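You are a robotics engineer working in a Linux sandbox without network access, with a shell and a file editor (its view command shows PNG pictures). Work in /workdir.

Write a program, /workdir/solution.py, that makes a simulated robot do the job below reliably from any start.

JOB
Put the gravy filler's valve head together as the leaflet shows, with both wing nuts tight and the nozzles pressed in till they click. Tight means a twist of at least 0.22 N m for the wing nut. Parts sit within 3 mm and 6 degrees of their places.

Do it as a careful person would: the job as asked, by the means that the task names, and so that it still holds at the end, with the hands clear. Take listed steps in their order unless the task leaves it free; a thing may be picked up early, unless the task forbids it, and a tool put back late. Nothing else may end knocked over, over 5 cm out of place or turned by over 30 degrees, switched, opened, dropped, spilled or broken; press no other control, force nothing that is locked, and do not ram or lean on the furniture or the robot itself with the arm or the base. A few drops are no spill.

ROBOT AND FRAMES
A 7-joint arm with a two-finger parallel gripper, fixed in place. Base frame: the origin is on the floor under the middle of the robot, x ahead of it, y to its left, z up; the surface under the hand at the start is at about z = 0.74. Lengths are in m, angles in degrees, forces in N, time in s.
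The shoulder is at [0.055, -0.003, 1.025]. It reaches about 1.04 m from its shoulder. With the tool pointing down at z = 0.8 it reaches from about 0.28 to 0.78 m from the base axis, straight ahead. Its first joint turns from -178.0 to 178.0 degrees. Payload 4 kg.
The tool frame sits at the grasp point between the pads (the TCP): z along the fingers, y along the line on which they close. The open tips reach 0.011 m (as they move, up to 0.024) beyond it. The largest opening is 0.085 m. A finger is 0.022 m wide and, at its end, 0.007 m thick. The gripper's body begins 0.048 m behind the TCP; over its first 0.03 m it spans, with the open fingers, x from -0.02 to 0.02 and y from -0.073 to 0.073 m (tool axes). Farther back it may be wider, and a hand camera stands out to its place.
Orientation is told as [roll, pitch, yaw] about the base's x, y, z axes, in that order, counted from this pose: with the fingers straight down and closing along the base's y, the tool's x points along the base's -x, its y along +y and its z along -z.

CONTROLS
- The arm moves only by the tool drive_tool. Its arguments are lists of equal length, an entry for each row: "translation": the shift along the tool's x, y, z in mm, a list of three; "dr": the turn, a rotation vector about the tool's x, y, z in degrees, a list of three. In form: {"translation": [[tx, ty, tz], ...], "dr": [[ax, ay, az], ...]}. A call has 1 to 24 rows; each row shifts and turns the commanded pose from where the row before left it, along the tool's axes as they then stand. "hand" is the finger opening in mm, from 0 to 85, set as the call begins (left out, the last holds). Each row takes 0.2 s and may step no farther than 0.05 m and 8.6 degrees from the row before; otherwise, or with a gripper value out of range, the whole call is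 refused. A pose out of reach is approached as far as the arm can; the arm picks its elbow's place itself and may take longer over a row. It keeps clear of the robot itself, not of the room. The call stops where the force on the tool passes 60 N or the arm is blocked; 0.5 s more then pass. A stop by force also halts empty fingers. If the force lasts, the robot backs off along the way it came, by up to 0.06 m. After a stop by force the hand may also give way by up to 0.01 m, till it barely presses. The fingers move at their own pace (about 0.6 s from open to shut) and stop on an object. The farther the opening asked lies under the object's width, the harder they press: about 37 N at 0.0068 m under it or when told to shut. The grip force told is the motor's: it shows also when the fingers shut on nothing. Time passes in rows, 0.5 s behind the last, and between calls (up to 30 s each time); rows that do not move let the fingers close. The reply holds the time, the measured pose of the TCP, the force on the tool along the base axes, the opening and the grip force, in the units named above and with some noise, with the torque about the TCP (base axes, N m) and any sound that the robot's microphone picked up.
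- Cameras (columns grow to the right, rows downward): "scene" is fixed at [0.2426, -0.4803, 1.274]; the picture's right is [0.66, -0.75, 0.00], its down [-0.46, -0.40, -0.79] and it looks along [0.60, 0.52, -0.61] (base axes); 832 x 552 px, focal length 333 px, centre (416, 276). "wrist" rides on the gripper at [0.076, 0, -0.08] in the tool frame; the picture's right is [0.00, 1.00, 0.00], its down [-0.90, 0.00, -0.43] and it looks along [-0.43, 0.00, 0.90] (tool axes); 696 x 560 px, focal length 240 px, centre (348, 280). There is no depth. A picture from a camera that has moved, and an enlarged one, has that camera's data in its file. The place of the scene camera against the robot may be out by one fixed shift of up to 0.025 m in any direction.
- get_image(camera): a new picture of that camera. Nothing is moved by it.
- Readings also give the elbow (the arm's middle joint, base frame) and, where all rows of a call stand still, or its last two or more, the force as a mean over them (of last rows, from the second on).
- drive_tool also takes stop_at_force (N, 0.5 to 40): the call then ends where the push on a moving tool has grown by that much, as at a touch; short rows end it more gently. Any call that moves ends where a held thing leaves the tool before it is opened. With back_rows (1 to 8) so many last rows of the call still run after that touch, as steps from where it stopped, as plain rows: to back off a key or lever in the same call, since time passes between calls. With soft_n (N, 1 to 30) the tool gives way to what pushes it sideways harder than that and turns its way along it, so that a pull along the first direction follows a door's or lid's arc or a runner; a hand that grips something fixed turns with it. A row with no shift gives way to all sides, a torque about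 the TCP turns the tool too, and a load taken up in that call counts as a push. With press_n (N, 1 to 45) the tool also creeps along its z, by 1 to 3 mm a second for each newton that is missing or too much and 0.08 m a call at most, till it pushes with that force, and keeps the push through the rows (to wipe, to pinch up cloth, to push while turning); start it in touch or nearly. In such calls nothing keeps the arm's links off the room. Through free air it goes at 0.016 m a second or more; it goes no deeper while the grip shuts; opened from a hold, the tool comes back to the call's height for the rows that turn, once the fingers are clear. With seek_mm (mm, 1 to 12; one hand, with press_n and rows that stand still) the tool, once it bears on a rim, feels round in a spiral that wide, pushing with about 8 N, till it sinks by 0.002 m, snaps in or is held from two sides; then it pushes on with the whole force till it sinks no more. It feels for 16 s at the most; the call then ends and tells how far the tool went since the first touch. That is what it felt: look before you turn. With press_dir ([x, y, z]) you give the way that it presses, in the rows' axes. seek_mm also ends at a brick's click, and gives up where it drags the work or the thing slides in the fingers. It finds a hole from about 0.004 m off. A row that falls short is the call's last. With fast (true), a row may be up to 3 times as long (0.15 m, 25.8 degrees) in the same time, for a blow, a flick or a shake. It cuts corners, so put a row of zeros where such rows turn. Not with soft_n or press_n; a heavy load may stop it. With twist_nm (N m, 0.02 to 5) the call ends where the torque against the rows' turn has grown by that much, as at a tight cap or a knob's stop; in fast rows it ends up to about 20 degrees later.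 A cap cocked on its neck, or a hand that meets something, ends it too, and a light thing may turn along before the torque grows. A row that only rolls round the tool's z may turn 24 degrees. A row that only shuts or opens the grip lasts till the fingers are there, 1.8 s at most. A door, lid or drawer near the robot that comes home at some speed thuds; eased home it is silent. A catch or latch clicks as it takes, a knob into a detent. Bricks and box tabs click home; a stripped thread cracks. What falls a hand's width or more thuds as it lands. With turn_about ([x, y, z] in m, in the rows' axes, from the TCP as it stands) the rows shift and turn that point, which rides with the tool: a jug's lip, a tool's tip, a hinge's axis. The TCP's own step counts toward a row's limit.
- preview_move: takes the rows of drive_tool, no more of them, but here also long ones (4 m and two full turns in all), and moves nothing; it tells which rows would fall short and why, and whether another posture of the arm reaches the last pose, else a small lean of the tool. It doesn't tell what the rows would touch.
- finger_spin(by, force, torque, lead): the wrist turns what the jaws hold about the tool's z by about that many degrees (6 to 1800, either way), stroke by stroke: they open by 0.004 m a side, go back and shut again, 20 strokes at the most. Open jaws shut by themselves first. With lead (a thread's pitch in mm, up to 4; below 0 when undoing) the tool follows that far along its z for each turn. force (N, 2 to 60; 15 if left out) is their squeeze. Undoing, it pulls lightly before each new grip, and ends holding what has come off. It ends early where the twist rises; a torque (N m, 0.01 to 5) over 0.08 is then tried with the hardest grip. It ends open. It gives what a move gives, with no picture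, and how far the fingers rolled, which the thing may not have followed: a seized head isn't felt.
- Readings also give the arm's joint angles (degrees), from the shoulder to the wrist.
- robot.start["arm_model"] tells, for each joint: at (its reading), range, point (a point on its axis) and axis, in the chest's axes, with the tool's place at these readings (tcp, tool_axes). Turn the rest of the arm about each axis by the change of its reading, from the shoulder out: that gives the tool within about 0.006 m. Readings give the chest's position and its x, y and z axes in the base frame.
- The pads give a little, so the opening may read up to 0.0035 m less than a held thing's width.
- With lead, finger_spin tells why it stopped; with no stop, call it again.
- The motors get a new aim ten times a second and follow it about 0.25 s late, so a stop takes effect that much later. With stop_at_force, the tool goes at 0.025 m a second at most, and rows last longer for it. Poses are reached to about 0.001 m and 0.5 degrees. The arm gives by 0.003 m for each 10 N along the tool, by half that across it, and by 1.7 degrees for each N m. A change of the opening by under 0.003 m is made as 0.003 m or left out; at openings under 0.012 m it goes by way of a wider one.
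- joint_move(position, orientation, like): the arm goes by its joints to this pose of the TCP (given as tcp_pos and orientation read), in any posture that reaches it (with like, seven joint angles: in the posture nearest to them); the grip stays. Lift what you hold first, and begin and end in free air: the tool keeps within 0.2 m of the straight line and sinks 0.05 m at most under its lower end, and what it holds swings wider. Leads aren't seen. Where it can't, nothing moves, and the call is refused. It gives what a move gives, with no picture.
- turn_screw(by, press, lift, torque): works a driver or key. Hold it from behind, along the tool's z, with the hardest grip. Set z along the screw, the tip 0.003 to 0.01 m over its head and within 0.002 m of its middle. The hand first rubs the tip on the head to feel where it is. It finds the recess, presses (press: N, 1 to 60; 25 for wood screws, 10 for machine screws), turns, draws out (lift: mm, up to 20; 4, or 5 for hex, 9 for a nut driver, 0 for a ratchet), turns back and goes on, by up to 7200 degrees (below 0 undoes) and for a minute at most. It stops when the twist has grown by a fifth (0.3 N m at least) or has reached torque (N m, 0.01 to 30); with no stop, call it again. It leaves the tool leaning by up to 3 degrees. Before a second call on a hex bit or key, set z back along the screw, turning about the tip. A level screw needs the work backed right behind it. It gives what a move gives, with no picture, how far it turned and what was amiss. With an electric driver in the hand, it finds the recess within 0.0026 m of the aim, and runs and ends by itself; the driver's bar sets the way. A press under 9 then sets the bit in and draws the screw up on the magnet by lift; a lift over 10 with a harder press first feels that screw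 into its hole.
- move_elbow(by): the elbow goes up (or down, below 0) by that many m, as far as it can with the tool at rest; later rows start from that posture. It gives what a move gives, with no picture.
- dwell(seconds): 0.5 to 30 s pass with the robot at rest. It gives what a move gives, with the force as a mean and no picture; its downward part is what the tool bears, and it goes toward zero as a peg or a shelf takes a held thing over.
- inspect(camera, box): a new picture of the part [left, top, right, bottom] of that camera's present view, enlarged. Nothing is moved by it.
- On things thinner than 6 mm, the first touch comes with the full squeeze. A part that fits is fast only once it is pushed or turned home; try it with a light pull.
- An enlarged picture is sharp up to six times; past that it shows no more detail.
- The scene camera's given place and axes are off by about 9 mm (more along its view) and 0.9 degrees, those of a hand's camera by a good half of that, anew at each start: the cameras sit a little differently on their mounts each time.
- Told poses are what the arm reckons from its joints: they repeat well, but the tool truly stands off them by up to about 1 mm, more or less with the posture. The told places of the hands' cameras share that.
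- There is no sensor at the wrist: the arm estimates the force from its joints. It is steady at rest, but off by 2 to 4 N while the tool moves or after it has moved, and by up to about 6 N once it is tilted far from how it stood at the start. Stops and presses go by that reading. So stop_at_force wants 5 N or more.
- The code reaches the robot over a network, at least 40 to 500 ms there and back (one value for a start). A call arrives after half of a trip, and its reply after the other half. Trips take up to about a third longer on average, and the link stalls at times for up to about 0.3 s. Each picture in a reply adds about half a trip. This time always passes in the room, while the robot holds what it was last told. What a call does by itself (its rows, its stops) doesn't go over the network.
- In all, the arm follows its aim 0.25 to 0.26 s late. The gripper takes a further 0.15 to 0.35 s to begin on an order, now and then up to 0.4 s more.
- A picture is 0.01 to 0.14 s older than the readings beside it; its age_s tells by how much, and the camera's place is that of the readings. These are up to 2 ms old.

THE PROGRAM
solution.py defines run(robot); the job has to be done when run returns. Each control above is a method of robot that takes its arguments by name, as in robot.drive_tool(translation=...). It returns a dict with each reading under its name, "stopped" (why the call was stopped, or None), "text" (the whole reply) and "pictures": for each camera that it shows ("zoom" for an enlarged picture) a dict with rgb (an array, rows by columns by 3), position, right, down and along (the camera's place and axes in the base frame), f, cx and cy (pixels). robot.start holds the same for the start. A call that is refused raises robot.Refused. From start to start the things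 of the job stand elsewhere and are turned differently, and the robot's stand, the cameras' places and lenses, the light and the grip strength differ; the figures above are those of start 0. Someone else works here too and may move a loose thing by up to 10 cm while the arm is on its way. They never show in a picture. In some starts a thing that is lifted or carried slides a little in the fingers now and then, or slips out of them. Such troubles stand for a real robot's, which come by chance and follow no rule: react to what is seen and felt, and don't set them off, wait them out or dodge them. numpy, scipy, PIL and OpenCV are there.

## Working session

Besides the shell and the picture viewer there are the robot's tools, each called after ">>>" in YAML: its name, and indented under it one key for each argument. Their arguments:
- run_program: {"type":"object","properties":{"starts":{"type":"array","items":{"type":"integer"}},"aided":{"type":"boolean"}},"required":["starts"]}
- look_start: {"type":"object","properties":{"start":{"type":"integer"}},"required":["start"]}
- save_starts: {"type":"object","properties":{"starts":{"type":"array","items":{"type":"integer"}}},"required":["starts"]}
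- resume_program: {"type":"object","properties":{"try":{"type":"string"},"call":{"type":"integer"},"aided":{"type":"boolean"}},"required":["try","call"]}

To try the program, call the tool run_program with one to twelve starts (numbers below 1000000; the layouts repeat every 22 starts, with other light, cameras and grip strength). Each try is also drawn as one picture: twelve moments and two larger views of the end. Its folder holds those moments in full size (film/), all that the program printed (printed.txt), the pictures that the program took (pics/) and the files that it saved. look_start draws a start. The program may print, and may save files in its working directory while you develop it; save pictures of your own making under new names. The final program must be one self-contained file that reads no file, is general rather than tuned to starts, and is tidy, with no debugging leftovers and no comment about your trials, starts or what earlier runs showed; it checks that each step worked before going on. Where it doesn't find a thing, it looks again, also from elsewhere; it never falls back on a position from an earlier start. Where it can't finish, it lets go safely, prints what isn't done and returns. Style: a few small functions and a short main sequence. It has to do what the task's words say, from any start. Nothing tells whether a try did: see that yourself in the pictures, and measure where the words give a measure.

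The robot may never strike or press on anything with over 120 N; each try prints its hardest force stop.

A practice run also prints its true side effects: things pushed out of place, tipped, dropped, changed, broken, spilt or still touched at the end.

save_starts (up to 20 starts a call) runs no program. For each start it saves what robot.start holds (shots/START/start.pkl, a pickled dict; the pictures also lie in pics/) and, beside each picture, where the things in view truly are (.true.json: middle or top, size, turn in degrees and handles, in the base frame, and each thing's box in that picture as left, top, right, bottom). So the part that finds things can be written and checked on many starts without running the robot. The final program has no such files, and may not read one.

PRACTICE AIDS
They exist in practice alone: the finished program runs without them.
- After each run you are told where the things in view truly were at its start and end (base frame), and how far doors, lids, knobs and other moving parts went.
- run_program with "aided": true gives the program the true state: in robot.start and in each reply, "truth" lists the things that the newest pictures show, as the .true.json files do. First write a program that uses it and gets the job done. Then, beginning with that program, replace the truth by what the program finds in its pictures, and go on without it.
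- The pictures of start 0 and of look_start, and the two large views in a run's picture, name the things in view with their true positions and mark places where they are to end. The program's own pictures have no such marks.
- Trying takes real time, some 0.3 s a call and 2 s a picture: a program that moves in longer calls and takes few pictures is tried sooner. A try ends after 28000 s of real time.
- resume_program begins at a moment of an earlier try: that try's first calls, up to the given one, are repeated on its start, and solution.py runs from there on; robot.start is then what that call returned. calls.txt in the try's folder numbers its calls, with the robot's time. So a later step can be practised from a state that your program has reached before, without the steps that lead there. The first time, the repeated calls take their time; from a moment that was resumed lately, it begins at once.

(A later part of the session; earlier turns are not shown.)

```bash
cd /workdir && cat src/10_geometry.py src/20_shapes.py src/25_parts.py src/30_vision.py src/35_search.py
```

```text
import collections
import functools
import itertools
import operator
from dataclasses import dataclass, field

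import cv2
import numpy as np
from scipy import fft, ndimage
from scipy.optimize import least_squares
from scipy.spatial.transform import Rotation

X, Y, Z = np.eye(3)


# ---------------------------------------------------------------- geometry

def unit(v):
    return v / np.maximum(np.linalg.norm(v, axis=-1, keepdims=True), 1e-9)


def turn(axis, degrees):
    """Rotation matrix about an axis; an array of angles gives a stack of them."""
    K, t = np.cross(np.eye(3), axis), np.radians(degrees)[..., None, None]
    return np.eye(3) + np.sin(t) * K + (1 - np.cos(t)) * (K @ K)


def pose(R=np.eye(3), p=(0, 0, 0)):
    """4x4 pose from a rotation and a position; stacks of either give a stack."""
    R, p = np.asarray(R, float), np.asarray(p, float)
    T = np.zeros(np.broadcast_shapes(R.shape[:-2], p.shape[:-1]) + (4, 4))
    T[..., :3, :3], T[..., :3, 3], T[..., 3, 3] = R, p, 1
    return T


def apply(T, points):
    points = np.asarray(points, float)
    return points @ np.swapaxes(T[..., :3, :3], -1, -2) + (T[..., None, :3, 3] if T.ndim > 2 else T[:3, 3])


def shifted(T, by):
    return pose(p=by) @ T


def raised(T, by):
    return shifted(T, by * Z)


def angle(a, b):
    return np.degrees(np.arccos(np.clip(np.sum(unit(a) * unit(b), -1), -1, 1)))


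def heading(v):
    return np.degrees(np.arctan2(v[..., 1], v[..., 0]))


def polar(radius, degrees, z=0.0):
    return turn(Z, degrees) @ (radius * X) + z * Z


def gap(a, b):
    """Distance between the origins of two poses."""
    return np.linalg.norm(a[..., :3, 3] - b[..., :3, 3], axis=-1)


def apart(A, B):
    """How far two poses differ: mm, with a degree counted as one."""
    return gap(A, B) + np.degrees(np.linalg.norm(A[..., :3, :3] - B[..., :3, :3], axis=(-1, -2))) / 2 ** 0.5


def blend(A, B, share):
    """The pose, or poses, this share of the way from A to B."""
    rotation = np.multiply.outer(share, Rotation.from_matrix(A[:3, :3].T @ B[:3, :3]).as_rotvec())
    return pose(A[:3, :3] @ Rotation.from_rotvec(rotation).as_matrix(),
                A[:3, 3] + np.multiply.outer(share, B[:3, 3] - A[:3, 3]))


def between(A, B, stride=45.0, swing=8.0):
    """Poses on the straight way from A to B, in steps of at most `stride` mm and `swing` degrees."""
    degrees = np.degrees(Rotation.from_matrix(A[:3, :3].T @ B[:3, :3]).magnitude())
    n = int(np.ceil(max(gap(A, B) / stride, degrees / swing, 1)))
    return list(blend(A, B, np.arange(1, n + 1) / n))


inv = np.linalg.inv
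first = operator.itemgetter(0)


# ---------------------------------------------------------------- shapes

SPACING = 2.0   # between samples along an edge


def along_edge(a, b):
    """Evenly spaced points on a straight edge, and its direction at each."""
    a, b = np.asarray(a, float), np.asarray(b, float)
    n = max(1, round(np.linalg.norm(b - a) / SPACING))
    return a + np.outer((np.arange(n) + 0.5) / n, b - a), np.tile(unit(b - a), (n, 1))


def ring(radius, z, x=0.0):
    t = np.linspace(0, 2 * np.pi, max(12, round(2 * np.pi * radius / SPACING)), endpoint=False)
    return np.c_[x + radius * np.cos(t), radius * np.sin(t), z + 0 * t], np.c_[-np.sin(t), np.cos(t), 0 * t]


def polygon(corners):
    return [along_edge(a, b) for a, b in zip(corners, np.roll(corners, -1, axis=0))]


class Lathe:
    """A turned solid about an upright axis at x; its profiles are (radius, z), bottom to top."""

    def __init__(self, outside, bore=(), x=0.0):
        self.outside, self.bore, self.x = np.array(outside, float), np.array(bore, float), x
        self.edges = [ring(r, z, x) for r, z in [*outside, *bore]]

    def holds(self, P, skin=0.15):
        r, z = np.hypot(P[..., 0] - self.x, P[..., 1]), P[..., 2]
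        radius, height = self.outside.T
        inside = (z > height[0] + skin) & (z < height[-1] - skin) & (r < np.interp(z, height, radius) - skin)
        if len(self.bore):
            inside &= r > np.interp(z, self.bore[:, 1], self.bore[:, 0]) + skin
        return inside

    def limbs(self, eyes):
        """The side outlines as each eye sees them: points, directions and whether they exist."""
        eyes = eyes - self.x * X
        far, facing = np.hypot(eyes[:, :1], eyes[:, 1:2]) + 1e-6, np.arctan2(eyes[:, 1:2], eyes[:, :1])
        for (r0, z0), (r1, z1) in zip(self.outside, self.outside[1:]):
            if z1 - z0 < SPACING:
                continue
            r, z = along_edge((r0, z0), (r1, z1))[0].T
            slope = (r1 - r0) / (z1 - z0)
            cosine = (r0 + slope * (eyes[:, 2:] - z0)) / far
            for side in (-1, 1):
                t = facing + side * np.arccos(np.clip(cosine, -1, 1)) + 0 * r
                yield (np.stack([self.x + r * np.cos(t), r * np.sin(t), z + 0 * t], -1),
                       unit(np.stack([slope * np.cos(t), slope * np.sin(t), 1 + 0 * t], -1)),
                       np.abs(cosine + 0 * r) < 1)


class Slab:
    """A convex (x, z) outline, given anticlockwise, from -half to half in y."""

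    def __init__(self, outline, half):
        self.outline, self.half = np.array(outline, float), half
        self.edges = [e for y in (-half, half) for e in polygon(np.insert(self.outline, 1, y, axis=1))]

    def holds(self, P, skin=0.15):
        inside = np.abs(P[..., 1]) < self.half - skin
        for a, (dx, dz) in zip(self.outline, unit(np.roll(self.outline, -1, axis=0) - self.outline)):
            inside &= dx * (P[..., 2] - a[1]) - dz * (P[..., 0] - a[0]) > skin
        return inside

    def limbs(self, eyes):
        return ()


class Block:
    """A box, from its ranges along x, y and z."""

    def __init__(self, x, y, z):
        self.low, self.high = np.sort([x, y, z], axis=1).T
        self.edges = [e for h in z for e in polygon([(x[i], y[j], h) for i, j in ((0, 0), (1, 0), (1, 1), (0, 1))])]

    def holds(self, P, skin=0.15):
        return ((P > self.low + skin) & (P < self.high - skin)).all(-1)

    def limbs(self, eyes):
        return ()


def skin_points(solid, spacing):
    """Points all over a solid's surface."""
    corners = np.concatenate([points for points, _ in solid.edges])
    axes = [np.linspace(a, b, 2 + int((b - a) / spacing)) for a, b in zip(corners.min(0), corners.max(0))]
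    grid = np.stack(np.meshgrid(*axes), -1)
    inside = solid.holds(grid, -0.3)
    return np.float32(grid[inside & ~ndimage.binary_erosion(inside)])


class Shape:
    """Solids less hollows, with further edges marked; `clear` is how much of a hidden edge shows through."""

    def __init__(self, solids=(), hollows=(), marks=(), clear=0.0):
        self.solids, self.hollows, self.clear = solids, hollows, clear
        edges = [e for solid in (*solids, *hollows) for e in solid.edges] + list(marks)
        self.points, self.directions = (np.concatenate(part) for part in zip(*edges))
        self.radius = np.linalg.norm(self.points, axis=1).max()

    def cloud(self):
        return np.concatenate([skin_points(solid, 1.0 if self.radius < 50 else 1.6) for solid in self.solids])

    def holds(self, P, skin=0.15):
        inside = np.zeros(P.shape[:-1], bool)
        for solid in self.solids:
            inside |= solid.holds(P, skin)
        for hollow in self.hollows:
            inside &= ~hollow.holds(P, -skin)
        return inside

    def outline(self, poses, eye):
        """For a stack of poses: the edge points, their directions and how well the eye sees each."""
        eyes = apply(inv(poses), eye[None])[:, 0]
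        shape = (len(poses),) + self.points.shape
        sets = [(np.broadcast_to(self.points, shape), np.broadcast_to(self.directions, shape), np.ones(shape[:2], bool))]
        sets += [limb for solid in self.solids for limb in solid.limbs(eyes)]
        P, D, real = (np.concatenate(part, axis=1) for part in zip(*sets))
        ray = unit(eyes[:, None] - P)
        steps = np.float32([0.7, 1.7, 3.5, 6.5, 11, 17, 25])[:, None, None, None]
        hidden = self.holds(np.float32(P) + steps * np.float32(ray)).any(axis=0)
        shows = real * np.where(hidden, self.clear, 1.0) * np.linalg.norm(np.cross(D, ray), axis=-1)
        side = unit(np.cross(eyes, [0.6, 0.7, 0.4]))
        across = ray @ np.stack([side, np.cross(eyes, side) / np.linalg.norm(eyes, axis=1)[:, None]], -1)
        shows /= np.maximum(crowding(across * np.linalg.norm(eyes, axis=1)[:, None, None] / SPACING, shows), 1)
        return apply(poses, P), D @ np.swapaxes(poses[:, :3, :3], 1, 2), shows


def crowding(xy, weights):
    """For stacks of points, the sum of the weights in the unit square that each lies in."""
    keys = np.floor(xy) @ (1, 1e4) + 1e8 * np.arange(len(xy))[:, None]
    square = np.unique(keys.ravel(), return_inverse=True)[1]
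    return np.bincount(square, weights.ravel())[square].reshape(weights.shape)


def mirrored(half):
    """A profile that is the same at both ends, from its upper half."""
    return [(r, -z) for r, z in reversed(half)] + half


# ---------------------------------------------------------------- the valve head

POCKETS, STUDS = (-56.0, 0.0, 56.0), (-106.0, 106.0)   # along the body
WING = [(9, -9.7), (18.7, -4.5), (21, 7.5), (20.3, 10.7), (17.3, 12.3), (14, 12), (11.8, 10), (8.3, 2)]

BODY = Shape([Block((-122, 122), (-32, 32), (4, 40)), *(Lathe([(4, 40), (4, 112.4), (3, 113.4)], x=x) for x in STUDS)],
             [Lathe([(15.35, 30), (15.35, 38.8), (16.8, 40)], x=x) for x in POCKETS],
             [ring(7.26, 30.2, x) for x in POCKETS])
SEAT = Shape([Lathe(mirrored([(15, 10.2), (14.4, 11)]), mirrored([(5.3, 9.7), (6.5, 11)]))])
POPPET = Shape([Lathe(mirrored([(12, 4.1), (11, 5), (5, 5), (5, 17), (3, 19)]))])
SPRING = Shape([Lathe(mirrored([(8.6, 12.4)]), mirrored([(6.4, 12.4)]))])
TUBE = Shape([Lathe(mirrored([(20, 24.5)]), mirrored([(15.7, 23.3), (16.9, 24.5)]))], clear=0.4)
COVER = Shape([Block((-122, 122), (-24, 24), (-6, 6))],
              [Lathe(mirrored([(r, 5), (r + 1, 6)]), x=x) for r, xs in ((8, POCKETS), (4.6, STUDS)) for x in xs])
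NUT = Shape([Lathe([(9.5, -12.5), (9, 1.5)], [(5.4, -12.5), (4.2, -11.3), (4.2, 0.7), (5, 1.5)]),
             Slab(WING, 2.4), Slab([(-x, z) for x, z in reversed(WING)], 2.4)])
NOZZLE = Shape([Lathe([(6.6, -22), (8, -20.5), (8, -12), (12.5, -12), (12.5, 2), (11.4, 3), (5.75, 22)],
                      [(4, -22), (4, 22)])])

# What else stands on the bench. The body's flange, feet and port only count as obstacles.
MOUNTING = Shape([Block((-122, 122), (-40, 40), (0, 4)), Block((-12, 12), (32, 47), (0, 33)),
                  Block((-17, 17), (47, 50), (0, 38)),
                  *(Block((122 * i, 145 * i), (15 * j, 38 * j), (0, 6)) for i in (-1, 1) for j in (-1, 1))])
BOARDS = [Shape([Block((-110, 110), (-115, 115), (0, 18))], [Lathe([(r, 0), (r, 18)], x=x) for x in (-68, 0, 68)])
          for r in (6, 9)]
REST = Shape([Block((-85, -73), (-30, 30), (0, 12)), Block((73, 85), (-30, 30), (0, 12)),
              Block((-73, 73), (-7.5, 7.5), (0, 4))])
LEAFLET = Shape([Block((-210, 210), (0, 300), (-3, 0))],   # with its grid and its drawing from above
                marks=[*(along_edge((a, y, 0), (b, y, 0)) for a, b, y in ((-200, 200, 95), (15, 186, 17), (15, 186, 67))),
                       *(along_edge((x, y, 0), (x, 180, 0)) for x, y in ((-100, 95), (0, 8), (100, 95))),
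                       *polygon([(23, 27, 0), (178, 27, 0), (178, 58, 0), (23, 58, 0)])])
LEAFLET_ROOM = Shape([Block((-218, 218), (-3, 305), (2, 4))])


# ---------------------------------------------------------------- pictures

class View:
    """A picture, with its camera's pose as told and as corrected. `free` marks the pixels that count."""

    def __init__(self, picture):
        axes = np.column_stack([picture[k] for k in ("right", "down", "along")])
        self.told = self.camera = pose(Rotation.from_matrix(axes).as_matrix(), 1000 * np.asarray(picture["position"]))
        self.f, self.centre = picture["f"], np.array([picture["cx"], picture["cy"]]) - 0.5
        self.rgb = np.asarray(picture["rgb"], np.uint8)
        self.log = np.log(np.float32(self.rgb) + 20)
        self.free = np.zeros(self.rgb.shape[:2], np.float32)
        self.free[3:-3, 3:-3] = 1
        self.slopes = {}

    @property
    def eye(self):
        return self.camera[:3, 3]

    def project(self, P):
        q = (P - self.eye) @ self.camera[:3, :3]
        return self.centre + self.f * q[..., :2] / np.maximum(q[..., 2:], 1.0)

    def scale(self, P):
        """Pixels per mm at these points."""
        return self.f / np.maximum((P - self.eye) @ self.camera[:3, 2], 1.0)

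    def sees(self, P):
        return sample(self.free, self.project(P)) > 0.99

    def soft(self, blur):
        return cv2.GaussianBlur(self.log, (0, 0), blur)

    def gradient(self, blur):
        """Colour slopes along the picture's two axes, and how large the grain makes them."""
        if blur not in self.slopes:
            gx, gy = sharp_slopes(self.soft(blur), round(4 * blur))
            self.slopes[blur] = gx, gy, np.percentile(np.sqrt((gx ** 2 + gy ** 2).sum(2))[::4, ::4], 40) + 0.001
        return self.slopes[blur]

    def keep_shared(self, other):
        """Keep only the edges that another picture shows in the same pixels."""
        for blur in (1.0, 2.0):
            (*own, grain), (*others, _) = self.gradient(blur), other.gradient(blur)
            weaker = np.square(own).sum((0, 3)) < np.square(others).sum((0, 3))
            self.slopes[blur] = *np.where(weaker[..., None], own, others), grain


def sharp_slopes(image, stride):
    """An image's slopes along its two axes, less the broad ones that soft shadows make."""
    slopes = [cv2.Sobel(image, -1, *order, scale=1 / 8) for order in ((1, 0), (0, 1))]
    broad = [cv2.medianBlur(g[stride // 2::stride, stride // 2::stride], 5) for g in slopes]
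    return [g - cv2.resize(b, g.shape[1::-1]) for g, b in zip(slopes, broad)]


def sample(image, uv):
    uv = np.float32(np.clip(uv, -9, 9999))
    flat = uv.reshape(-1, uv.shape[-2] if uv.ndim > 2 else 1, 2)
    return cv2.remap(image, flat, None, cv2.INTER_LINEAR).reshape(uv.shape[:-1] + image.shape[2:])


def match_edges(view, shape, T, reach):
    """Pair the model's edge points with the picture's edges up to `reach` off.

    Gives the points, the way in which each must move to cross its edge, how far, and two weights:
    how well the point should show, and how clear an edge was found."""
    P, D, shows = (a[0] for a in shape.outline(T[None], view.eye))
    P, D, shows = P[shows > 0.03], D[shows > 0.03], shows[shows > 0.03]
    across = unit(np.cross(D, P - view.eye))
    uv = view.project(P)
    normal = unit(view.project(P + 0.1 * D) - uv) @ [[0, 1], [-1, 0]]
    rate = np.sum((view.project(P + 0.1 * across) - uv) * normal, 1) / 0.1
    reach = max(reach, 1.5 / np.median(np.abs(rate)))
    gx, gy, grain = view.gradient(1.0 if reach * np.median(np.abs(rate)) < 9 else 2.0)
    offsets = np.linspace(-reach, reach, 25)
    line = uv[:, None] + (rate[:, None] * offsets)[..., None] * normal[:, None]
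    gx, gy, (nx, ny) = sample(gx, line), sample(gy, line), normal.T[:, :, None, None]
    strength = np.linalg.norm(gx * nx + gy * ny, axis=2) - np.linalg.norm(gy * nx - gx * ny, axis=2)
    before, here, after = strength[:, :-2], strength[:, 1:-1], strength[:, 2:]
    clear = np.where((here > before) & (here >= after) & (here > 0), here ** 2 / (here ** 2 + (2.5 * grain) ** 2), 0)
    best = np.arange(len(P)), np.argmax(clear * np.abs(here) ** 0.3 * np.exp(-1.5 * (offsets[1:-1] / reach) ** 2), 1)
    finer = 0.5 * (before - after)[best] / np.minimum((before - 2 * here + after)[best], -1e-9)
    return P, across, offsets[1:-1][best[1]] + np.clip(finer, -1, 1) * reach / 12, shows, clear[best] * view.sees(P)


def motion(step, about):
    """The rigid motion for a small shift and rotation vector about a point."""
    R = Rotation.from_rotvec(step[3:]).as_matrix()
    return pose(R, about - R @ about + step[:3])


def robust_step(J, misses, weights, spread, stiffness, strain):
    """Least-squares step that discounts outliers and is pulled toward -strain by `stiffness`."""
    step = np.zeros(J.shape[1])
    for _ in range(4):
        w = weights / (1 + ((misses - J @ step) / spread) ** 2)
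        step = np.linalg.solve(J.T @ (w[:, None] * J) + stiffness, J.T @ (w * misses) - stiffness @ strain)
    return step


# How firmly a fit is held back along and about x, y and z.
FREE = (0.01, 0.01, 0.03, 5, 5, 5)
LEVEL = (0.01, 0.01, 0.01, 1e7, 1e7, 5)
RESTING = (0.01, 0.01, 30, 300, 300, 5)
SLIDING = (0.01, 0.01, 1e4, 1e7, 1e7, 5)


def refine(views, shape, T, reaches=(3, 2, 1.3, 0.9, 0.6, 0.6), firm=FREE, axes=np.eye(3)):
    """Fit a pose to the edges in the views; `firm` holds it back along and about `axes`."""
    frame = np.kron(np.eye(2), axes)
    stiffness, start = frame @ np.diag(firm) @ frame.T, T
    for reach in reaches:
        P, across, misses, shows, clear = map(np.concatenate, zip(*(match_edges(v, shape, T, reach) for v in views)))
        strain = np.r_[T[:3, 3] - start[:3, 3], Rotation.from_matrix(T[:3, :3] @ start[:3, :3].T).as_rotvec()]
        J = np.c_[across, np.cross(P - T[:3, 3], across)]
        T = motion(robust_step(J, misses, shows * clear, reach / 3, stiffness, strain), T[:3, 3]) @ T
    return T


def agreement(view, shape, T, unseen=0.0):
    """The share of the model's edges that the picture shows; those out of sight count against it by `unseen`."""
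    P, _, misses, shows, clear = match_edges(view, shape, T, 0.8)
    spread = max(0.35, 0.7 / view.scale(T[:3, 3]))
    found = np.sum(shows * clear * np.exp(-0.5 * (misses / spread) ** 2))
    return float(found / (np.sum(shows * np.where(view.sees(P), 1, unseen)) + 1e-6))


class EdgeMap:
    """A view's edges laid on a level plane, as complex numbers: clearness at twice the edge's angle."""

    def __init__(self, view, centre, half, cell):
        self.view, self.centre, self.cell, self.half = view, np.array(centre, float), cell, round(half / cell)
        steps = (np.arange(4 * self.half) - 2 * self.half - 0.5) * cell / 2
        uv = view.project(np.float32(self.centre + steps[:, None, None] * Y + steps[:, None] * X))
        blur = max(0.7, 0.3 * cell * view.scale(self.centre))
        self.flat = sample(view.soft(round(blur, 1)), uv)
        gx, gy = sharp_slopes(self.flat, 4)
        tensor, free = np.sum((gy - 1j * gx) ** 2, axis=2), sample(view.free, uv) > 0.99
        grain = np.percentile(np.abs(tensor[free]), 40) + 1.5e-6 if free.any() else 1.0
        edges = (free * tensor / (np.abs(tensor) + 12 * grain)).reshape(2 * self.half, 2, -1, 2).mean((1, 3))
        self.field = np.complex64(ndimage.gaussian_filter(edges, 0.6))

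    def cells(self, P):
        """Where the rays through these points meet the plane, as column + 1j * row."""
        eye = self.view.eye
        Q = (eye + (P - eye) * (self.centre[2] - eye[2]) / (P[..., 2:] - eye[2]) - self.centre) / self.cell
        return Q[..., 0] + 1j * Q[..., 1] + self.half * (1 + 1j)

    def search(self, shape, poses, reach, count=1):
        """Slide the poses level by up to `reach`; gives the places where an outline fits best, as (score, pose)."""
        P, D, shows = shape.outline(poses, self.view.eye)
        at = self.cells(P)
        way = self.cells(P + 0.01 * D) - at
        weights = shows * np.exp(2j * np.angle(way)) / shows.sum(1, keepdims=True)
        at = np.stack([np.rint(at.imag), np.rint(at.real)]).astype(int)
        n, low, high = round(reach / self.cell), at.min((1, 2)), at.max((1, 2))
        size = [fft.next_fast_len(s) for s in high - low + 2 * n + 1]
        rows, columns = (np.clip(np.arange(s) + a - n, 0, 2 * self.half - 1) for s, a in zip(size, low))
        spectrum = fft.fft2(self.field[rows[:, None], columns])
        fits = np.zeros((len(poses), 2 * n + 1, 2 * n + 1), np.float32)
        for i in range(len(poses)):
            template = np.zeros(size, np.complex64)
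            np.add.at(template, (at[0, i] - low[0], at[1, i] - low[1]), weights[i])
            fits[i] = fft.ifft2(spectrum * fft.fft2(template).conj()).real[:2 * n + 1, :2 * n + 1]
        best = fits.max(0)
        peaks = np.argwhere(best == ndimage.maximum_filter(best, 7))
        stride = self.cell * (self.view.eye[2] - poses[0, 2, 3]) / (self.view.eye[2] - self.centre[2])
        return [(best[j, i], shifted(poses[fits[:, j, i].argmax()], stride * np.array([i - n, j - n, 0])))
                for j, i in peaks[np.argsort(-best[tuple(peaks.T)])[:count]]]


def spun(T, step, span=360):
    """The pose turned about the upright through its origin, in steps."""
    return pose(turn(Z, np.arange(0, span, step)) @ T[:3, :3], T[:3, 3])
```

```bash
cd /workdir && cat src/40_things.py src/50_arm.py src/52_hand.py src/60_body.py
```

```text
# ---------------------------------------------------------------- telling the parts apart

PLAIN, YELLOW, RED, BLUE, GAUDY = range(5)


@dataclass(eq=False)
class Kind:
    """A kind of part. Tilts are about its x, in degrees; `entry` is how far it slides into its place."""
    name: str
    shape: Shape
    hue: int
    waists: list
    entry: float
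    rests: tuple = (0,)
    leans: tuple = ()
    round: bool = True
    reversible: bool = True
    texture: tuple = (0, 1)
    vague: float = 3.0   # how far the pictures may be out about its tilt
    parks: tuple = ((0, 0), (90, 1))   # the tilts at which it may be set down to be taken anew, and the cost of each

    @functools.cache
    def postures(self, tilt):
        """Its poses at this tilt on a level top at the origin, turned every way."""
        T = pose(turn(X, tilt))
        T = raised(T, -apply(T, self.shape.points)[:, 2].min())
        if tilt % 180 == 0:
            return T[None] if self.round else spun(T, 15, 180)
        return spun(T, 15, 180 if tilt == 90 and self.reversible else 360)

    def alike(self, T):
        """The poses that are as good as T, by the part's symmetry."""
        if self.round and angle(T[:3, 2], Z) % 179 > 1:
            level = unit(np.cross(Z, T[:3, 2]))
            T = pose(np.column_stack([np.cross(level, T[:3, 2]), level, T[:3, 2]]), T[:3, 3])
        spins = spun(np.eye(4), 15 if self.round else 180)
        return T @ (np.concatenate([spins, spins @ pose(turn(Y, 180))]) if self.reversible else spins)


@dataclass(eq=False)
class Thing:
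    shape: Shape
    T: np.ndarray
    kind: Kind = None
    score: float = 1.0
    fast: bool = False

    @property
    def p(self):
        return self.T[:3, 3]

    @property
    def cloud(self):
        return apply(self.T, self.shape.cloud)


@dataclass
class Waist:
    """Where the pads may close: along y of the axes R, on a line along their z. A rough one only serves to shift a part."""
    width: float
    length: float
    middle: tuple = (0, 0, 0)
    weakness: float = 0.0
    R: np.ndarray = field(default_factory=lambda: np.eye(3))
    rough: bool = False


def ends(width, length, middle=(0, 0, 0)):
    return Waist(width, length, middle, 1.5, turn(X, 90), True)


SEATS = Kind("valve seat", SEAT, YELLOW, [Waist(30, 20), ends(22, 18)], 10, (0, 45, 90), (22, 68))
POPPETS = Kind("poppet", POPPET, PLAIN, [Waist(24, 8), Waist(10, 11, (0, 0, 11.5), 0.4), Waist(10, 11, (0, 0, -11.5), 0.4),
                                         ends(38, 6)], 14, (0, 62, 90), (30,), texture=(0, 0.45))
SPRINGS = Kind("spring", SPRING, PLAIN, [Waist(17.4, 24), ends(25, 14)], 14, (0, 90), (30, 60), texture=(0.75, 1), vague=8)
TUBES = Kind("sight tube", TUBE, PLAIN, [Waist(40, 48), ends(49, 36)], 12, (0, 90), (22, 45, 68), texture=(0, 0.2))
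COVERS = Kind("cover", COVER, BLUE, [Waist(width, length, (x, 0, 0), abs(x) / 30 + abs(roll) / 7, turn(X, roll), roll != 0)
                                     for width, length, roll in ((48, 12, 0), (49.4, 7, 14), (49.4, 7, -14))
                                     for x in (0, -20, 20, -40, 40)], 25, round=False, reversible=False, vague=1.5)
NUTS = Kind("wing nut", NUT, PLAIN, [Waist(42.3, 8, (0, 0, 7), R=turn(Z, 90)), Waist(18.7, 13, (0, 0, -5.5)),
                                     Waist(10.3, 7, (15.4, 0, 6.8), 0.5, turn(Y, 17) @ turn(Z, 90), True),
                                     ends(14, 18, (0, 0, -5.5))],
            5, (0, 68, 90), (35, 115), round=False, reversible=False, vague=9, parks=((0, 0), (22, 0.5), (90, 5)))
NOZZLES = Kind("nozzle", NOZZLE, RED, [Waist(25, 14, (0, 0, -5)), Waist(16, 7.5, (0, 0, -16.7), 1), ends(44, 10)], 3.5,
               (0, 90), (30, 65, 110, 180), reversible=False)
SMALL_PARTS = SEATS, POPPETS, SPRINGS, TUBES, NUTS, NOZZLES


def hues(log):
    """The colour class of each pixel."""
    warm, green = log[..., 0] - log[..., 1], log[..., 1] - log[..., 2]
    return np.select([(warm > 0.5) & (green < 0.3), (warm < 0.35) & (green > 0.42), green < -0.35, warm > 0.35],
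                     [RED, YELLOW, BLUE, GAUDY], PLAIN)


class Relief:
    """The heights of the table and of these things over a 1 mm grid, with the things widened by `margin`."""

    def __init__(self, table, things, margin=1):
        points = np.concatenate([thing.cloud for thing in things])
        self.table = table
        self.corner = points[:, :2].min(0) - 85
        self.map = np.full(np.int32(points[:, :2].max(0) + 85 - self.corner), table, np.float32)
        np.maximum.at(self.map, self.cells(points), np.float32(points[:, 2]))
        self.map = cv2.dilate(cv2.morphologyEx(self.map, cv2.MORPH_CLOSE, None),
                              cv2.getStructuringElement(cv2.MORPH_ELLIPSE, (2 * margin + 1,) * 2))

    def cells(self, P):
        return tuple(np.clip(P[..., i] - self.corner[i] + 0.5, 0, self.map.shape[i] - 1).astype(np.int32) for i in (0, 1))

    def height(self, P):
        return self.map[self.cells(P)]

    def levels(self, point, reach):
        """Which of the usual tops (table, boards, body, valves, cover in its place) lie near a point."""
        near = point + reach * np.array(list(itertools.product((-1, 0, 1), (-1, 0, 1), (0,))))
        tops = self.table + np.array([0, 18, 40, 57, 101])
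        return tops[(np.abs(self.height(near)[:, None] - tops) < 9).any(0)]

    def headroom(self, P):
        """How far the lowest of each set of points lies above the relief."""
        return (P[..., 2] - self.height(P)).min(-1)


def silhouette(view, shape, T, grow=0.0):
    """A mask of the pixels that a shape's solids cover."""
    mask = np.zeros(view.free.shape, np.uint8)
    for solid in shape.solids:
        hull = cv2.convexHull(np.int32(view.project(apply(T, np.concatenate([p for p, _ in solid.edges]))).round()))
        cv2.fillConvexPoly(mask, hull, 1)
        cv2.polylines(mask, [hull], True, 1, 1 + round(2 * grow * view.scale(T[:3, 3])))
    return mask > 0


def hide(views, things, grow=1.0):
    """Take what these things cover out of the views."""
    for view, thing in itertools.product(views, things):
        view.free[silhouette(view, thing.shape, thing.T, grow)] = 0


def hide_edges(views, things):
    """Take the edges of these things out of the views; each thing covers those listed before it."""
    for view in views:
        edges = np.zeros(view.free.shape, np.uint8)
        for thing in things:
            if not thing.shape.clear:
                edges[silhouette(view, thing.shape, thing.T)] = 0
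            P, D, shows = (a[0] for a in thing.shape.outline(thing.T[None], view.eye))
            dashes = view.project(np.stack([P - SPACING / 2 * D, P + SPACING / 2 * D], 1)[shows > 0.03])
            cv2.polylines(edges, np.int32(dashes.round()), False, 1, round(2.2 * view.scale(thing.p)))
        view.free[edges > 0] = 0


def likeness(views, kind, T):
    """How well the views show such a part at this pose, by its edges, its colour and its texture."""
    scores = []
    for view in views:
        inner = view.project(apply(T, 0.85 * kind.shape.cloud[::7]))
        colour = np.mean(hues(sample(view.log, inner)) == kind.hue)
        gx, gy, _ = view.gradient(1.0)
        busy = np.mean(np.hypot(sample(gx, inner), sample(gy, inner))[:, 1] * view.scale(T[:3, 3]) > 0.06)
        odd = abs(busy - np.clip(busy, *kind.texture))
        scores.append(agreement(view, kind.shape, T, 0.75) * min(1, colour / 0.6) * max(0, 1 - odd / 0.4))
    return float(np.mean(scores)) * (1 + kind.shape.clear)


def guesses(view, ground, spot, leaning):
    """Likely parts within 32 mm of a spot, on any of the tops that are there."""
    for level in ground.levels(spot, 38):
        edges = EdgeMap(view, np.r_[spot[:2], level + 15], 80, 1.25)
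        colours = np.bincount(hues(edges.flat[64:-64:2, 64:-64:2]).ravel(), minlength=5)
        if np.sum(np.abs(edges.field[32:-32, 32:-32]) > 0.3) < 40:
            continue
        for kind in (kind for kind in SMALL_PARTS if colours[kind.hue] > 80):
            for tilt in kind.rests + kind.leans * leaning:
                poses = shifted(kind.postures(tilt), np.r_[spot[:2], level])
                for score, T in edges.search(kind.shape, poses, 32, 3):
                    if score > 0.13 and level in ground.levels(T[:3, 3], 8):
                        yield Thing(kind.shape, T, kind, score)


def best_first(things):
    return sorted(things, key=lambda thing: -thing.score)


def distinct(rough):
    """The guesses worth a closer fit: the best few of each kind at each place."""
    kept = []
    for guess in best_first(rough):
        rivals = [other for other in kept if gap(guess.T, other.T) < 22]
        like = [other for other in rivals if other.kind is guess.kind]
        if (len(like) < 5 and all(apart(guess.T, other.T) > 6 for other in like)
                and all(guess.score > 0.7 * other.score for other in like)
                and all(guess.score > 0.4 * other.score for other in rivals)):
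            kept.append(guess)
    return kept


def polished(views, kind, T):
    """The best of the fits that begin at T and at T rocked about each of its axes."""
    starts = [T, *(T @ pose(turn(axis, degrees)) for axis in (X, Y, Z) for degrees in (-15, 15))]
    return max((refine(views, kind.shape, start) for start in starts), key=lambda T: likeness(views, kind, T))


def settled(views, ground, part):
    """The part's pose, set upright or flat and down on its top where the views allow it."""
    T, tilt = part.T, angle(part.T[:3, 2], Z)
    off = tilt - 90 * round(tilt / 90)
    if abs(off) < part.kind.vague:
        T = pose(turn(unit(np.cross(T[:3, 2], Z)), off) @ T[:3, :3], T[:3, 3])
    drop = min(apply(T, part.shape.points)[:, 2].min() - ground.levels(part.p, 15), key=abs, default=0)
    return refine(views, part.shape, raised(T, -drop * (-7 < drop < 3)), (0.9, 0.6, 0.6), SLIDING)


def scan(views, ground, spots, expected):
    """The parts that the views show around these spots, or as expected. With one view, they are taken to rest as usual."""
    stereo = len(views) > 1
    firm = FREE if stereo else RESTING
    found = [part for view in views
             for part in distinct(guess for spot in spots for guess in guesses(view, ground, spot, stereo))]
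    found += [Thing(part.shape, part.T, part.kind) for part in expected if stereo]
    for part in found:
        part.T = refine(views, part.shape, part.T, firm=firm)
        usual = min(abs(angle(part.T[:3, 2], Z) - tilt) for tilt in (*part.kind.rests, 180)) < 9
        part.score = likeness(views, part.kind, part.T) * (1 if usual else 0.85)
    parts, taken = [], np.zeros(views[0].free.shape, bool)
    for part in best_first(part for part in found if part.score > 0.2):
        covers = silhouette(views[0], part.shape, part.T)
        sunk = np.mean(part.cloud[:, 2] < ground.height(part.cloud) - 3)
        if sunk < 0.25 and np.sum(covers & taken) < 0.35 * covers.sum():
            taken |= covers
            if stereo and not part.kind.round:
                part.T = polished(views, part.kind, part.T)
            part.T = settled(views, ground, part)
            parts.append(part)
    return parts


# ---------------------------------------------------------------- the arm

SHOULDER = np.array([60.0, 0.0, 1025.0])
UPPER_ARM, FOREARM, WRIST = 420.8, 314.3, 309.5
TABLE, CARRY = 740.0, 930.0   # heights of the table, roughly, and of the tool on its way
HOVER = 50.0                  # how far from a grip or a place the hand waits and looks
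DOWN = np.diag([-1.0, 1.0, -1.0])
# The joints' working ranges: inside their limits, and away from the straight elbow and wrist.
JOINT_RANGE = np.array([(-165, 165), (-20, 110), (-1, 1), (10, 140), (-140, 140), (11, 111), (-165, 165)], float)


def posture(T):
    """Joint angles for tool poses, with the elbow straight up."""
    R = T[..., :3, :3]
    wrist = T[..., :3, 3] - WRIST * R[..., 2] - SHOULDER
    far = np.linalg.norm(wrist, axis=-1)
    bend, lift = (np.degrees(np.arccos(np.clip(c, -1, 1))) for c in (
        (far ** 2 - UPPER_ARM ** 2 - FOREARM ** 2) / (2 * UPPER_ARM * FOREARM),
        (far ** 2 + UPPER_ARM ** 2 - FOREARM ** 2) / (2 * UPPER_ARM * far)))
    swing, lean = heading(wrist), angle(wrist, Z) - lift
    M = np.swapaxes(turn(Z, swing) @ turn(Y, lean + bend), -1, -2) @ R
    return np.stack([swing, lean, 0 * far, bend, -heading(M[..., 2]), angle(M[..., 2], Z),
                     heading(M[..., 2, :])], -1)


def tool_pose(q):
    """The tool poses for joint angles with the elbow straight up."""
    upper = turn(Z, q[..., 0]) @ turn(Y, q[..., 1])
    fore = upper @ turn(Y, q[..., 3])
    R = fore @ turn(Z, -q[..., 4]) @ turn(Y, q[..., 5]) @ turn(Z, 180 - q[..., 6])
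    return pose(R, SHOULDER + UPPER_ARM * upper[..., 2] + FOREARM * fore[..., 2] + WRIST * R[..., 2])


def slack(T):
    """Degrees left to the nearest end of a joint's working range."""
    q = posture(T)
    return np.delete(np.minimum(q - JOINT_RANGE[:, 0], JOINT_RANGE[:, 1] - q), 2, axis=-1).min(-1)


def hand_pose(yaw, tilt, p=(0, 0, 0)):
    """The tool pointing down with its camera toward `yaw`, then tilted so that the camera rises."""
    return pose(turn(Z, np.add(yaw, 180)) @ turn(Y, tilt) @ DOWN, p)


class Arm:
    """The arm and gripper: the tool's measured pose `T`, the commanded `aim`, the clicks heard and whether anything went amiss."""

    def __init__(self, robot):
        self.robot, self.clicks, self.upset = robot, 0, False
        self.offsets = np.zeros(7)   # by how much the joints stand off their readings
        self.note(robot.start)
        self.aim = self.T

    def swing(self, joints):
        """The tool's motion from the posture of the arm's model to these joint angles."""
        start, model = self.robot.start, self.robot.start["arm_model"]
        points, turns = 1000 * np.add(start["chest position"], model["point"]), np.subtract(joints, model["at"])
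        return np.linalg.multi_dot([pose(R, point - R @ point)
                                    for point, R in zip(points, map(turn, model["axis"], turns))])

    def bias(self, joints):
        """The motion from the told pose of the tool to its true one."""
        return self.swing(joints + self.offsets) @ inv(self.swing(joints))

    def note(self, reply):
        R = Rotation.from_euler("xyz", reply["orientation"], degrees=True).as_matrix() @ DOWN
        self.reply, self.joints, self.width = reply, np.array(reply["joint angles"]), 1000 * reply["width"]
        self.told = pose(R, 1000 * np.array(reply["tcp_pos"]))
        self.T = self.bias(self.joints) @ self.told
        self.clicks += "snap" in reply["text"] or "click" in reply["text"]
        self.upset |= bool(reply["stopped"]) and "asked" not in reply["stopped"]
        return reply["stopped"]

    def follow(self, way, **options):
        """Drive through these poses, a row for each; gives the reason for a stop, if there was one."""
        for i in range(0, len(way), 24):
            poses = np.array([self.aim, *way[i:i + 24]])
            rows = inv(poses[:-1]) @ poses[1:]
            turns = Rotation.from_matrix(rows[:, :3, :3]).as_rotvec(degrees=True)
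            self.aim = poses[-1]
            stop = self.note(self.robot.drive_tool(translation=rows[:, :3, 3].tolist(), dr=turns.tolist(), **options))
            if stop:
                passed = np.array([T for A, B in zip(poses, poses[1:]) for T in between(A, B, 0.2, 0.2)])
                self.aim = passed[apart(passed, self.T).argmin()]
            if apart(self.aim, self.T) > 5 or "press_n" in options:
                self.aim = self.T
            if stop:
                return stop

    def go(self, *poses, stride=45.0, **options):
        way = [self.aim]
        for T in poses:
            way += between(way[-1], T, stride)
        return self.follow(way[1:], **options)

    def ease(self, T, stride=5.0, force=12):
        """Go straight toward T until something is touched, allowing for how far the arm stands off its aim."""
        return self.go(shifted(T, self.aim[:3, 3] - self.T[:3, 3]), stride=stride, stop_at_force=force)

    def roll(self, degrees, pace, **options):
        """Roll about the tool's own axis, by at most `pace` degrees a row."""
        angles = np.linspace(0, degrees, 2 + int(abs(degrees) / (pace + 0.01)))[1:]
        return self.follow(self.aim @ pose(turn(Z, angles)), **options)

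    def grip(self, width):
        self.go(self.aim, hand=float(np.clip(width, 0, 85)))

    def holding(self):
        return self.reply["gripper_force"] > 8 and self.width > 4

    def put_down(self):
        """Lower whatever the hand holds till it bears, and open the fingers."""
        if self.holding():
            self.ease(raised(self.aim, TABLE - self.aim[2, 3]), force=6)
            self.grip(self.width + 12)
        self.go(aloft(self.aim))

    def jump(self, T):
        """Go by the joints into the usual posture for this pose; gives the reason if it can't."""
        angles = Rotation.from_matrix(T[:3, :3] @ DOWN).as_euler("xyz", degrees=True)
        try:
            stop = self.note(self.robot.joint_move(position=(T[:3, 3] / 1000).tolist(), orientation=angles.tolist(),
                                                   like=posture(T).tolist()))
        except self.robot.Refused as refusal:
            return str(refusal)
        self.aim = self.T if stop else T
        return stop

    def travel(self, T, **options):
        """Rise to the carrying height, cross along the joints' own way and come down to T."""
        A, B = aloft(self.aim), aloft(T)
        steps = 2 + int(np.abs(posture(A) - posture(B)).max() / 20)
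        stop = self.go(*map(aloft, tool_pose(np.linspace(posture(A), posture(B), steps)[:-1])), B, **options)
        if not stop and apart(self.T, B) > 5:
            stop = self.jump(B)
        self.aim = blend(self.aim, self.T, 0.2)
        return stop or (self.go(T) if gap(B, T) > 0.1 else None)


def aloft(T):
    """The pose at the carrying height or above, drawn in or pushed out as far as the arm needs."""
    outward = np.outer(sorted(range(-200, 101, 5), key=abs), unit(T[:3, 3] * (1, 1, 0)))
    options = shifted(raised(T, max(CARRY - T[2, 3], 0)), outward)
    return options[np.argmax(np.minimum(slack(options), 0))]


# ---------------------------------------------------------------- the hand and its camera

# Boxes in the tool's frame, as (x, y, z) ranges.
PALM = [((-19, 19), (-38, 38), (-100, -48)), ((-19, 19), (-72, 72), (-100, -58))]
FITTINGS = [((58, 86), (-13, 13), (-100, -77)), ((66, 96), (-13, 13), (-114, -88)), ((-53, 60), (-18, 18), (-120, -86)),
            ((-53, -30), (-18, 18), (-115, -75)), ((33, 78), (-46, 46), (-156, -132)),
            ((-40, 40), (-40, 40), (-130, -85)), ((-46, 46), (-46, 46), (-260, -130))]


def fingertip(width):
    """How far beyond the tool's origin the fingers end at this opening."""
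    return np.interp(width, [0, 20, 40, 60, 85], [24, 23.8, 22.3, 18.7, 11])


def fingers(width, stroke=0.0):
    """Boxes for the pads, their backs and the knuckles, as each finger opens from this width by `stroke`."""
    y, z = width / 2, fingertip(width)
    return [((-x, x), (side * (y + near), side * (y + far + stroke)), (z - back, z - front))
            for x, near, far, back, front in ((11, 0, 7.5, 38, 0), (9, 7.5, 13, 42, 5), (18, 0, 30, 65, 40))
            for side in (-1, 1)]


class Camera:
    """The wrist camera. `error` is its true pose in the frame of the told one."""

    def __init__(self, arm):
        self.arm, self.error = arm, np.eye(4)
        self.whole = View(arm.robot.start["pictures"]["wrist"])
        self.mount, self.count = inv(arm.T) @ self.whole.told, 1

    def over(self, point, distance, yaw, tilt, ray):
        """The tool pose that sees a point along `ray` (tool frame), from this distance."""
        T = hand_pose(yaw, tilt)
        return shifted(T, point - apply(T, self.mount[:3, 3] + distance * unit(ray)))

    def shoot(self, point, zoom):
        """An enlarged picture around a point, once the arm is still, with the hand masked out."""
        self.arm.note(self.arm.robot.dwell(seconds=0.8))
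        self.whole.camera = self.arm.T @ self.mount @ self.error
        size = np.array(self.whole.rgb.shape[1::-1])
        half = size / zoom / 2
        middle = np.clip(self.whole.project(point), half, size - half)
        reply = self.arm.robot.inspect(camera="wrist", box=np.r_[middle - half, middle + half].tolist())
        view = self.view(reply["pictures"]["zoom"], self.arm.joints, self.arm.width)
        self.count += 1
        self.mount = blend(self.mount, inv(self.arm.told) @ view.told, 1 / self.count)
        return view

    def correct(self, view):
        """Give a view the true poses of its camera and of the tool."""
        true = self.arm.bias(view.joints) @ view.told
        view.camera, view.tool = true @ self.error, true @ inv(self.mount)

    def view(self, picture, joints, width):
        view = View(picture)
        view.joints = joints
        self.correct(view)
        for box in fingers(width + 1) + PALM:
            corners = view.project(apply(view.tool, list(itertools.product(*box))))
            cv2.fillConvexPoly(view.free, cv2.convexHull(np.int32(corners)), 0)
        return view

    def calibrate(self, fits, body):
        """Find the mount's error, the joints' offsets and the body's pose, from views paired with its pose in their frames."""
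        seen = [(view, apply(fit, P), P) for view, fit in fits
                for P in [BODY.points[view.sees(apply(view.camera @ fit, BODY.points))][::8]]]

        def adopt(x):
            self.error = motion(np.r_[x[:3], np.radians(x[3:6])], np.zeros(3))
            self.arm.offsets = np.r_[0, x[6:11], 0]   # those of the outer joints only move the body and the mount
            for view, _ in fits:
                self.correct(view)
            return pose(turn(Z, x[11]), x[12:])

        def misses(x):
            T = adopt(x)
            pairs = [(apply(inv(view.camera) @ T, P), Q) for view, Q, P in seen]
            return np.concatenate([600 * (A[:, :2] / A[:, 2:] - B[:, :2] / B[:, 2:]).ravel() for A, B in pairs]
                                  + [x[:11] / np.repeat([8, 0.6, 0.04], [3, 3, 5])])

        start = np.r_[np.zeros(11), heading(body[:3, 0]), body[:3, 3]]
        return adopt(least_squares(misses, start, x_scale="jac", loss="soft_l1").x)


# ---------------------------------------------------------------- finding the body

# For each picture of the body: the hand's yaw and tilt, the distance, and how far aside it is seen.
ROUND_TRIP = [(0, 15, 330, 0), (-10, 10, 320, -0.7), (-60, 35, 280, -0.3), (-130, -10, 290, 0.4),
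              (0, -20, 230, 0), (130, -10, 290, -0.4), (60, 35, 280, 0.3), (10, 10, 320, 0.7)]


class Trouble(Exception):
    """The job can't go on."""


def overview(camera, azimuth):
    """The pose and the point for a wide picture of the bench in this direction."""
    point = polar(680, azimuth, TABLE)
    return camera.over(point, 520, azimuth, 22, Z - 0.05 * X), point


def matches(view, shape, poses, reach, cell, count=1):
    return EdgeMap(view, poses[0, :3, 3], reach + 1.5 * shape.radius, cell).search(shape, poses, reach, count)


def find_body(camera):
    """A first pose for the valve body, from wide pictures to all sides if need be."""
    arm, ahead = camera.arm, heading(camera.arm.T[:3, 3])
    arm.jump(overview(camera, ahead)[0])
    for azimuth in np.clip(ahead + np.array([0, 45, -45, -90, 90]), -160, 160):
        T, point = overview(camera, azimuth)
        arm.travel(T, hand=85)
        view = camera.shoot(point, 1)
        score, T = max((matches(view, BODY, spun(pose(p=polar(r, azimuth + aside, TABLE)), 3, 180), 120, 2.5)[0]
                        for r in (500, 680) for aside in range(-54, 55, 18)), key=first)
        if score > 0.42:
            return refine([view], BODY, T, (6, 4, 3, 2, 2), LEVEL)
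    raise Trouble("the valve body is not to be seen")


def fit_body(view, guesses, *reaches):
    """The best fit of the body in one view, from these guesses: its agreement and its pose as the camera has it."""
    fits = [refine([view], BODY, T, reaches, (0.01, 0.01, 0.01, 1e3, 1e3, 5)) for T in guesses]
    return max(((agreement(view, BODY, T), inv(view.camera) @ T) for T in fits), key=first)


def calibrate(camera, body):
    """Picture the body from all round, to learn both its pose and the camera's; gives the pose."""
    views, fits, point = [], [], body[:3, 3] + 40 * Z
    for yaw, tilt, distance, aside in ROUND_TRIP:
        camera.arm.travel(camera.over(point, distance, heading(point) + yaw, tilt, Z - 0.2 * X + aside * Y))
        views.append(camera.shoot(point, distance / 125))
        guesses = [matches(views[-1], BODY, raised(body, up)[None], 35, 1.5)[0][1] for up in range(-18, 19, 6)]
        fits.append(fit_body(views[-1], guesses, 4, 3, 2, 2, 1.3, 0.9, 0.6))
    for reach in (3, 1.5, 1):
        good = [(view, T) for view, (score, T) in zip(views, fits) if score > 0.45]
        if len(good) < 5:
            raise Trouble("the pictures of the valve body don't agree")
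        body = camera.calibrate(good, body)
        for view in views:
            camera.correct(view)
        fits = [fit_body(view, [body], reach, reach, 0.9, 0.6) for view in views]
    return body if body[:3, 1] @ body[:3, 3] > 0 else body @ pose(turn(Z, 180))


def picture(camera, point, height, detail, aside=0.0):
    """A picture of a point from as nearly above as the arm gets, with `detail` pixels to the mm."""
    radius, azimuth = np.hypot(*point[:2]), heading(point)
    eye = polar(np.clip(radius, 450, 830 - height / 3), azimuth, TABLE + height) + aside * polar(1, azimuth + 90)
    T = hand_pose(azimuth, np.clip((radius - 480) / 14, 0, 30))
    camera.arm.travel(aloft(shifted(T, eye - apply(T, camera.mount[:3, 3]))), hand=85)
    return camera.shoot(point, detail / camera.whole.f * np.linalg.norm(eye - point))
```

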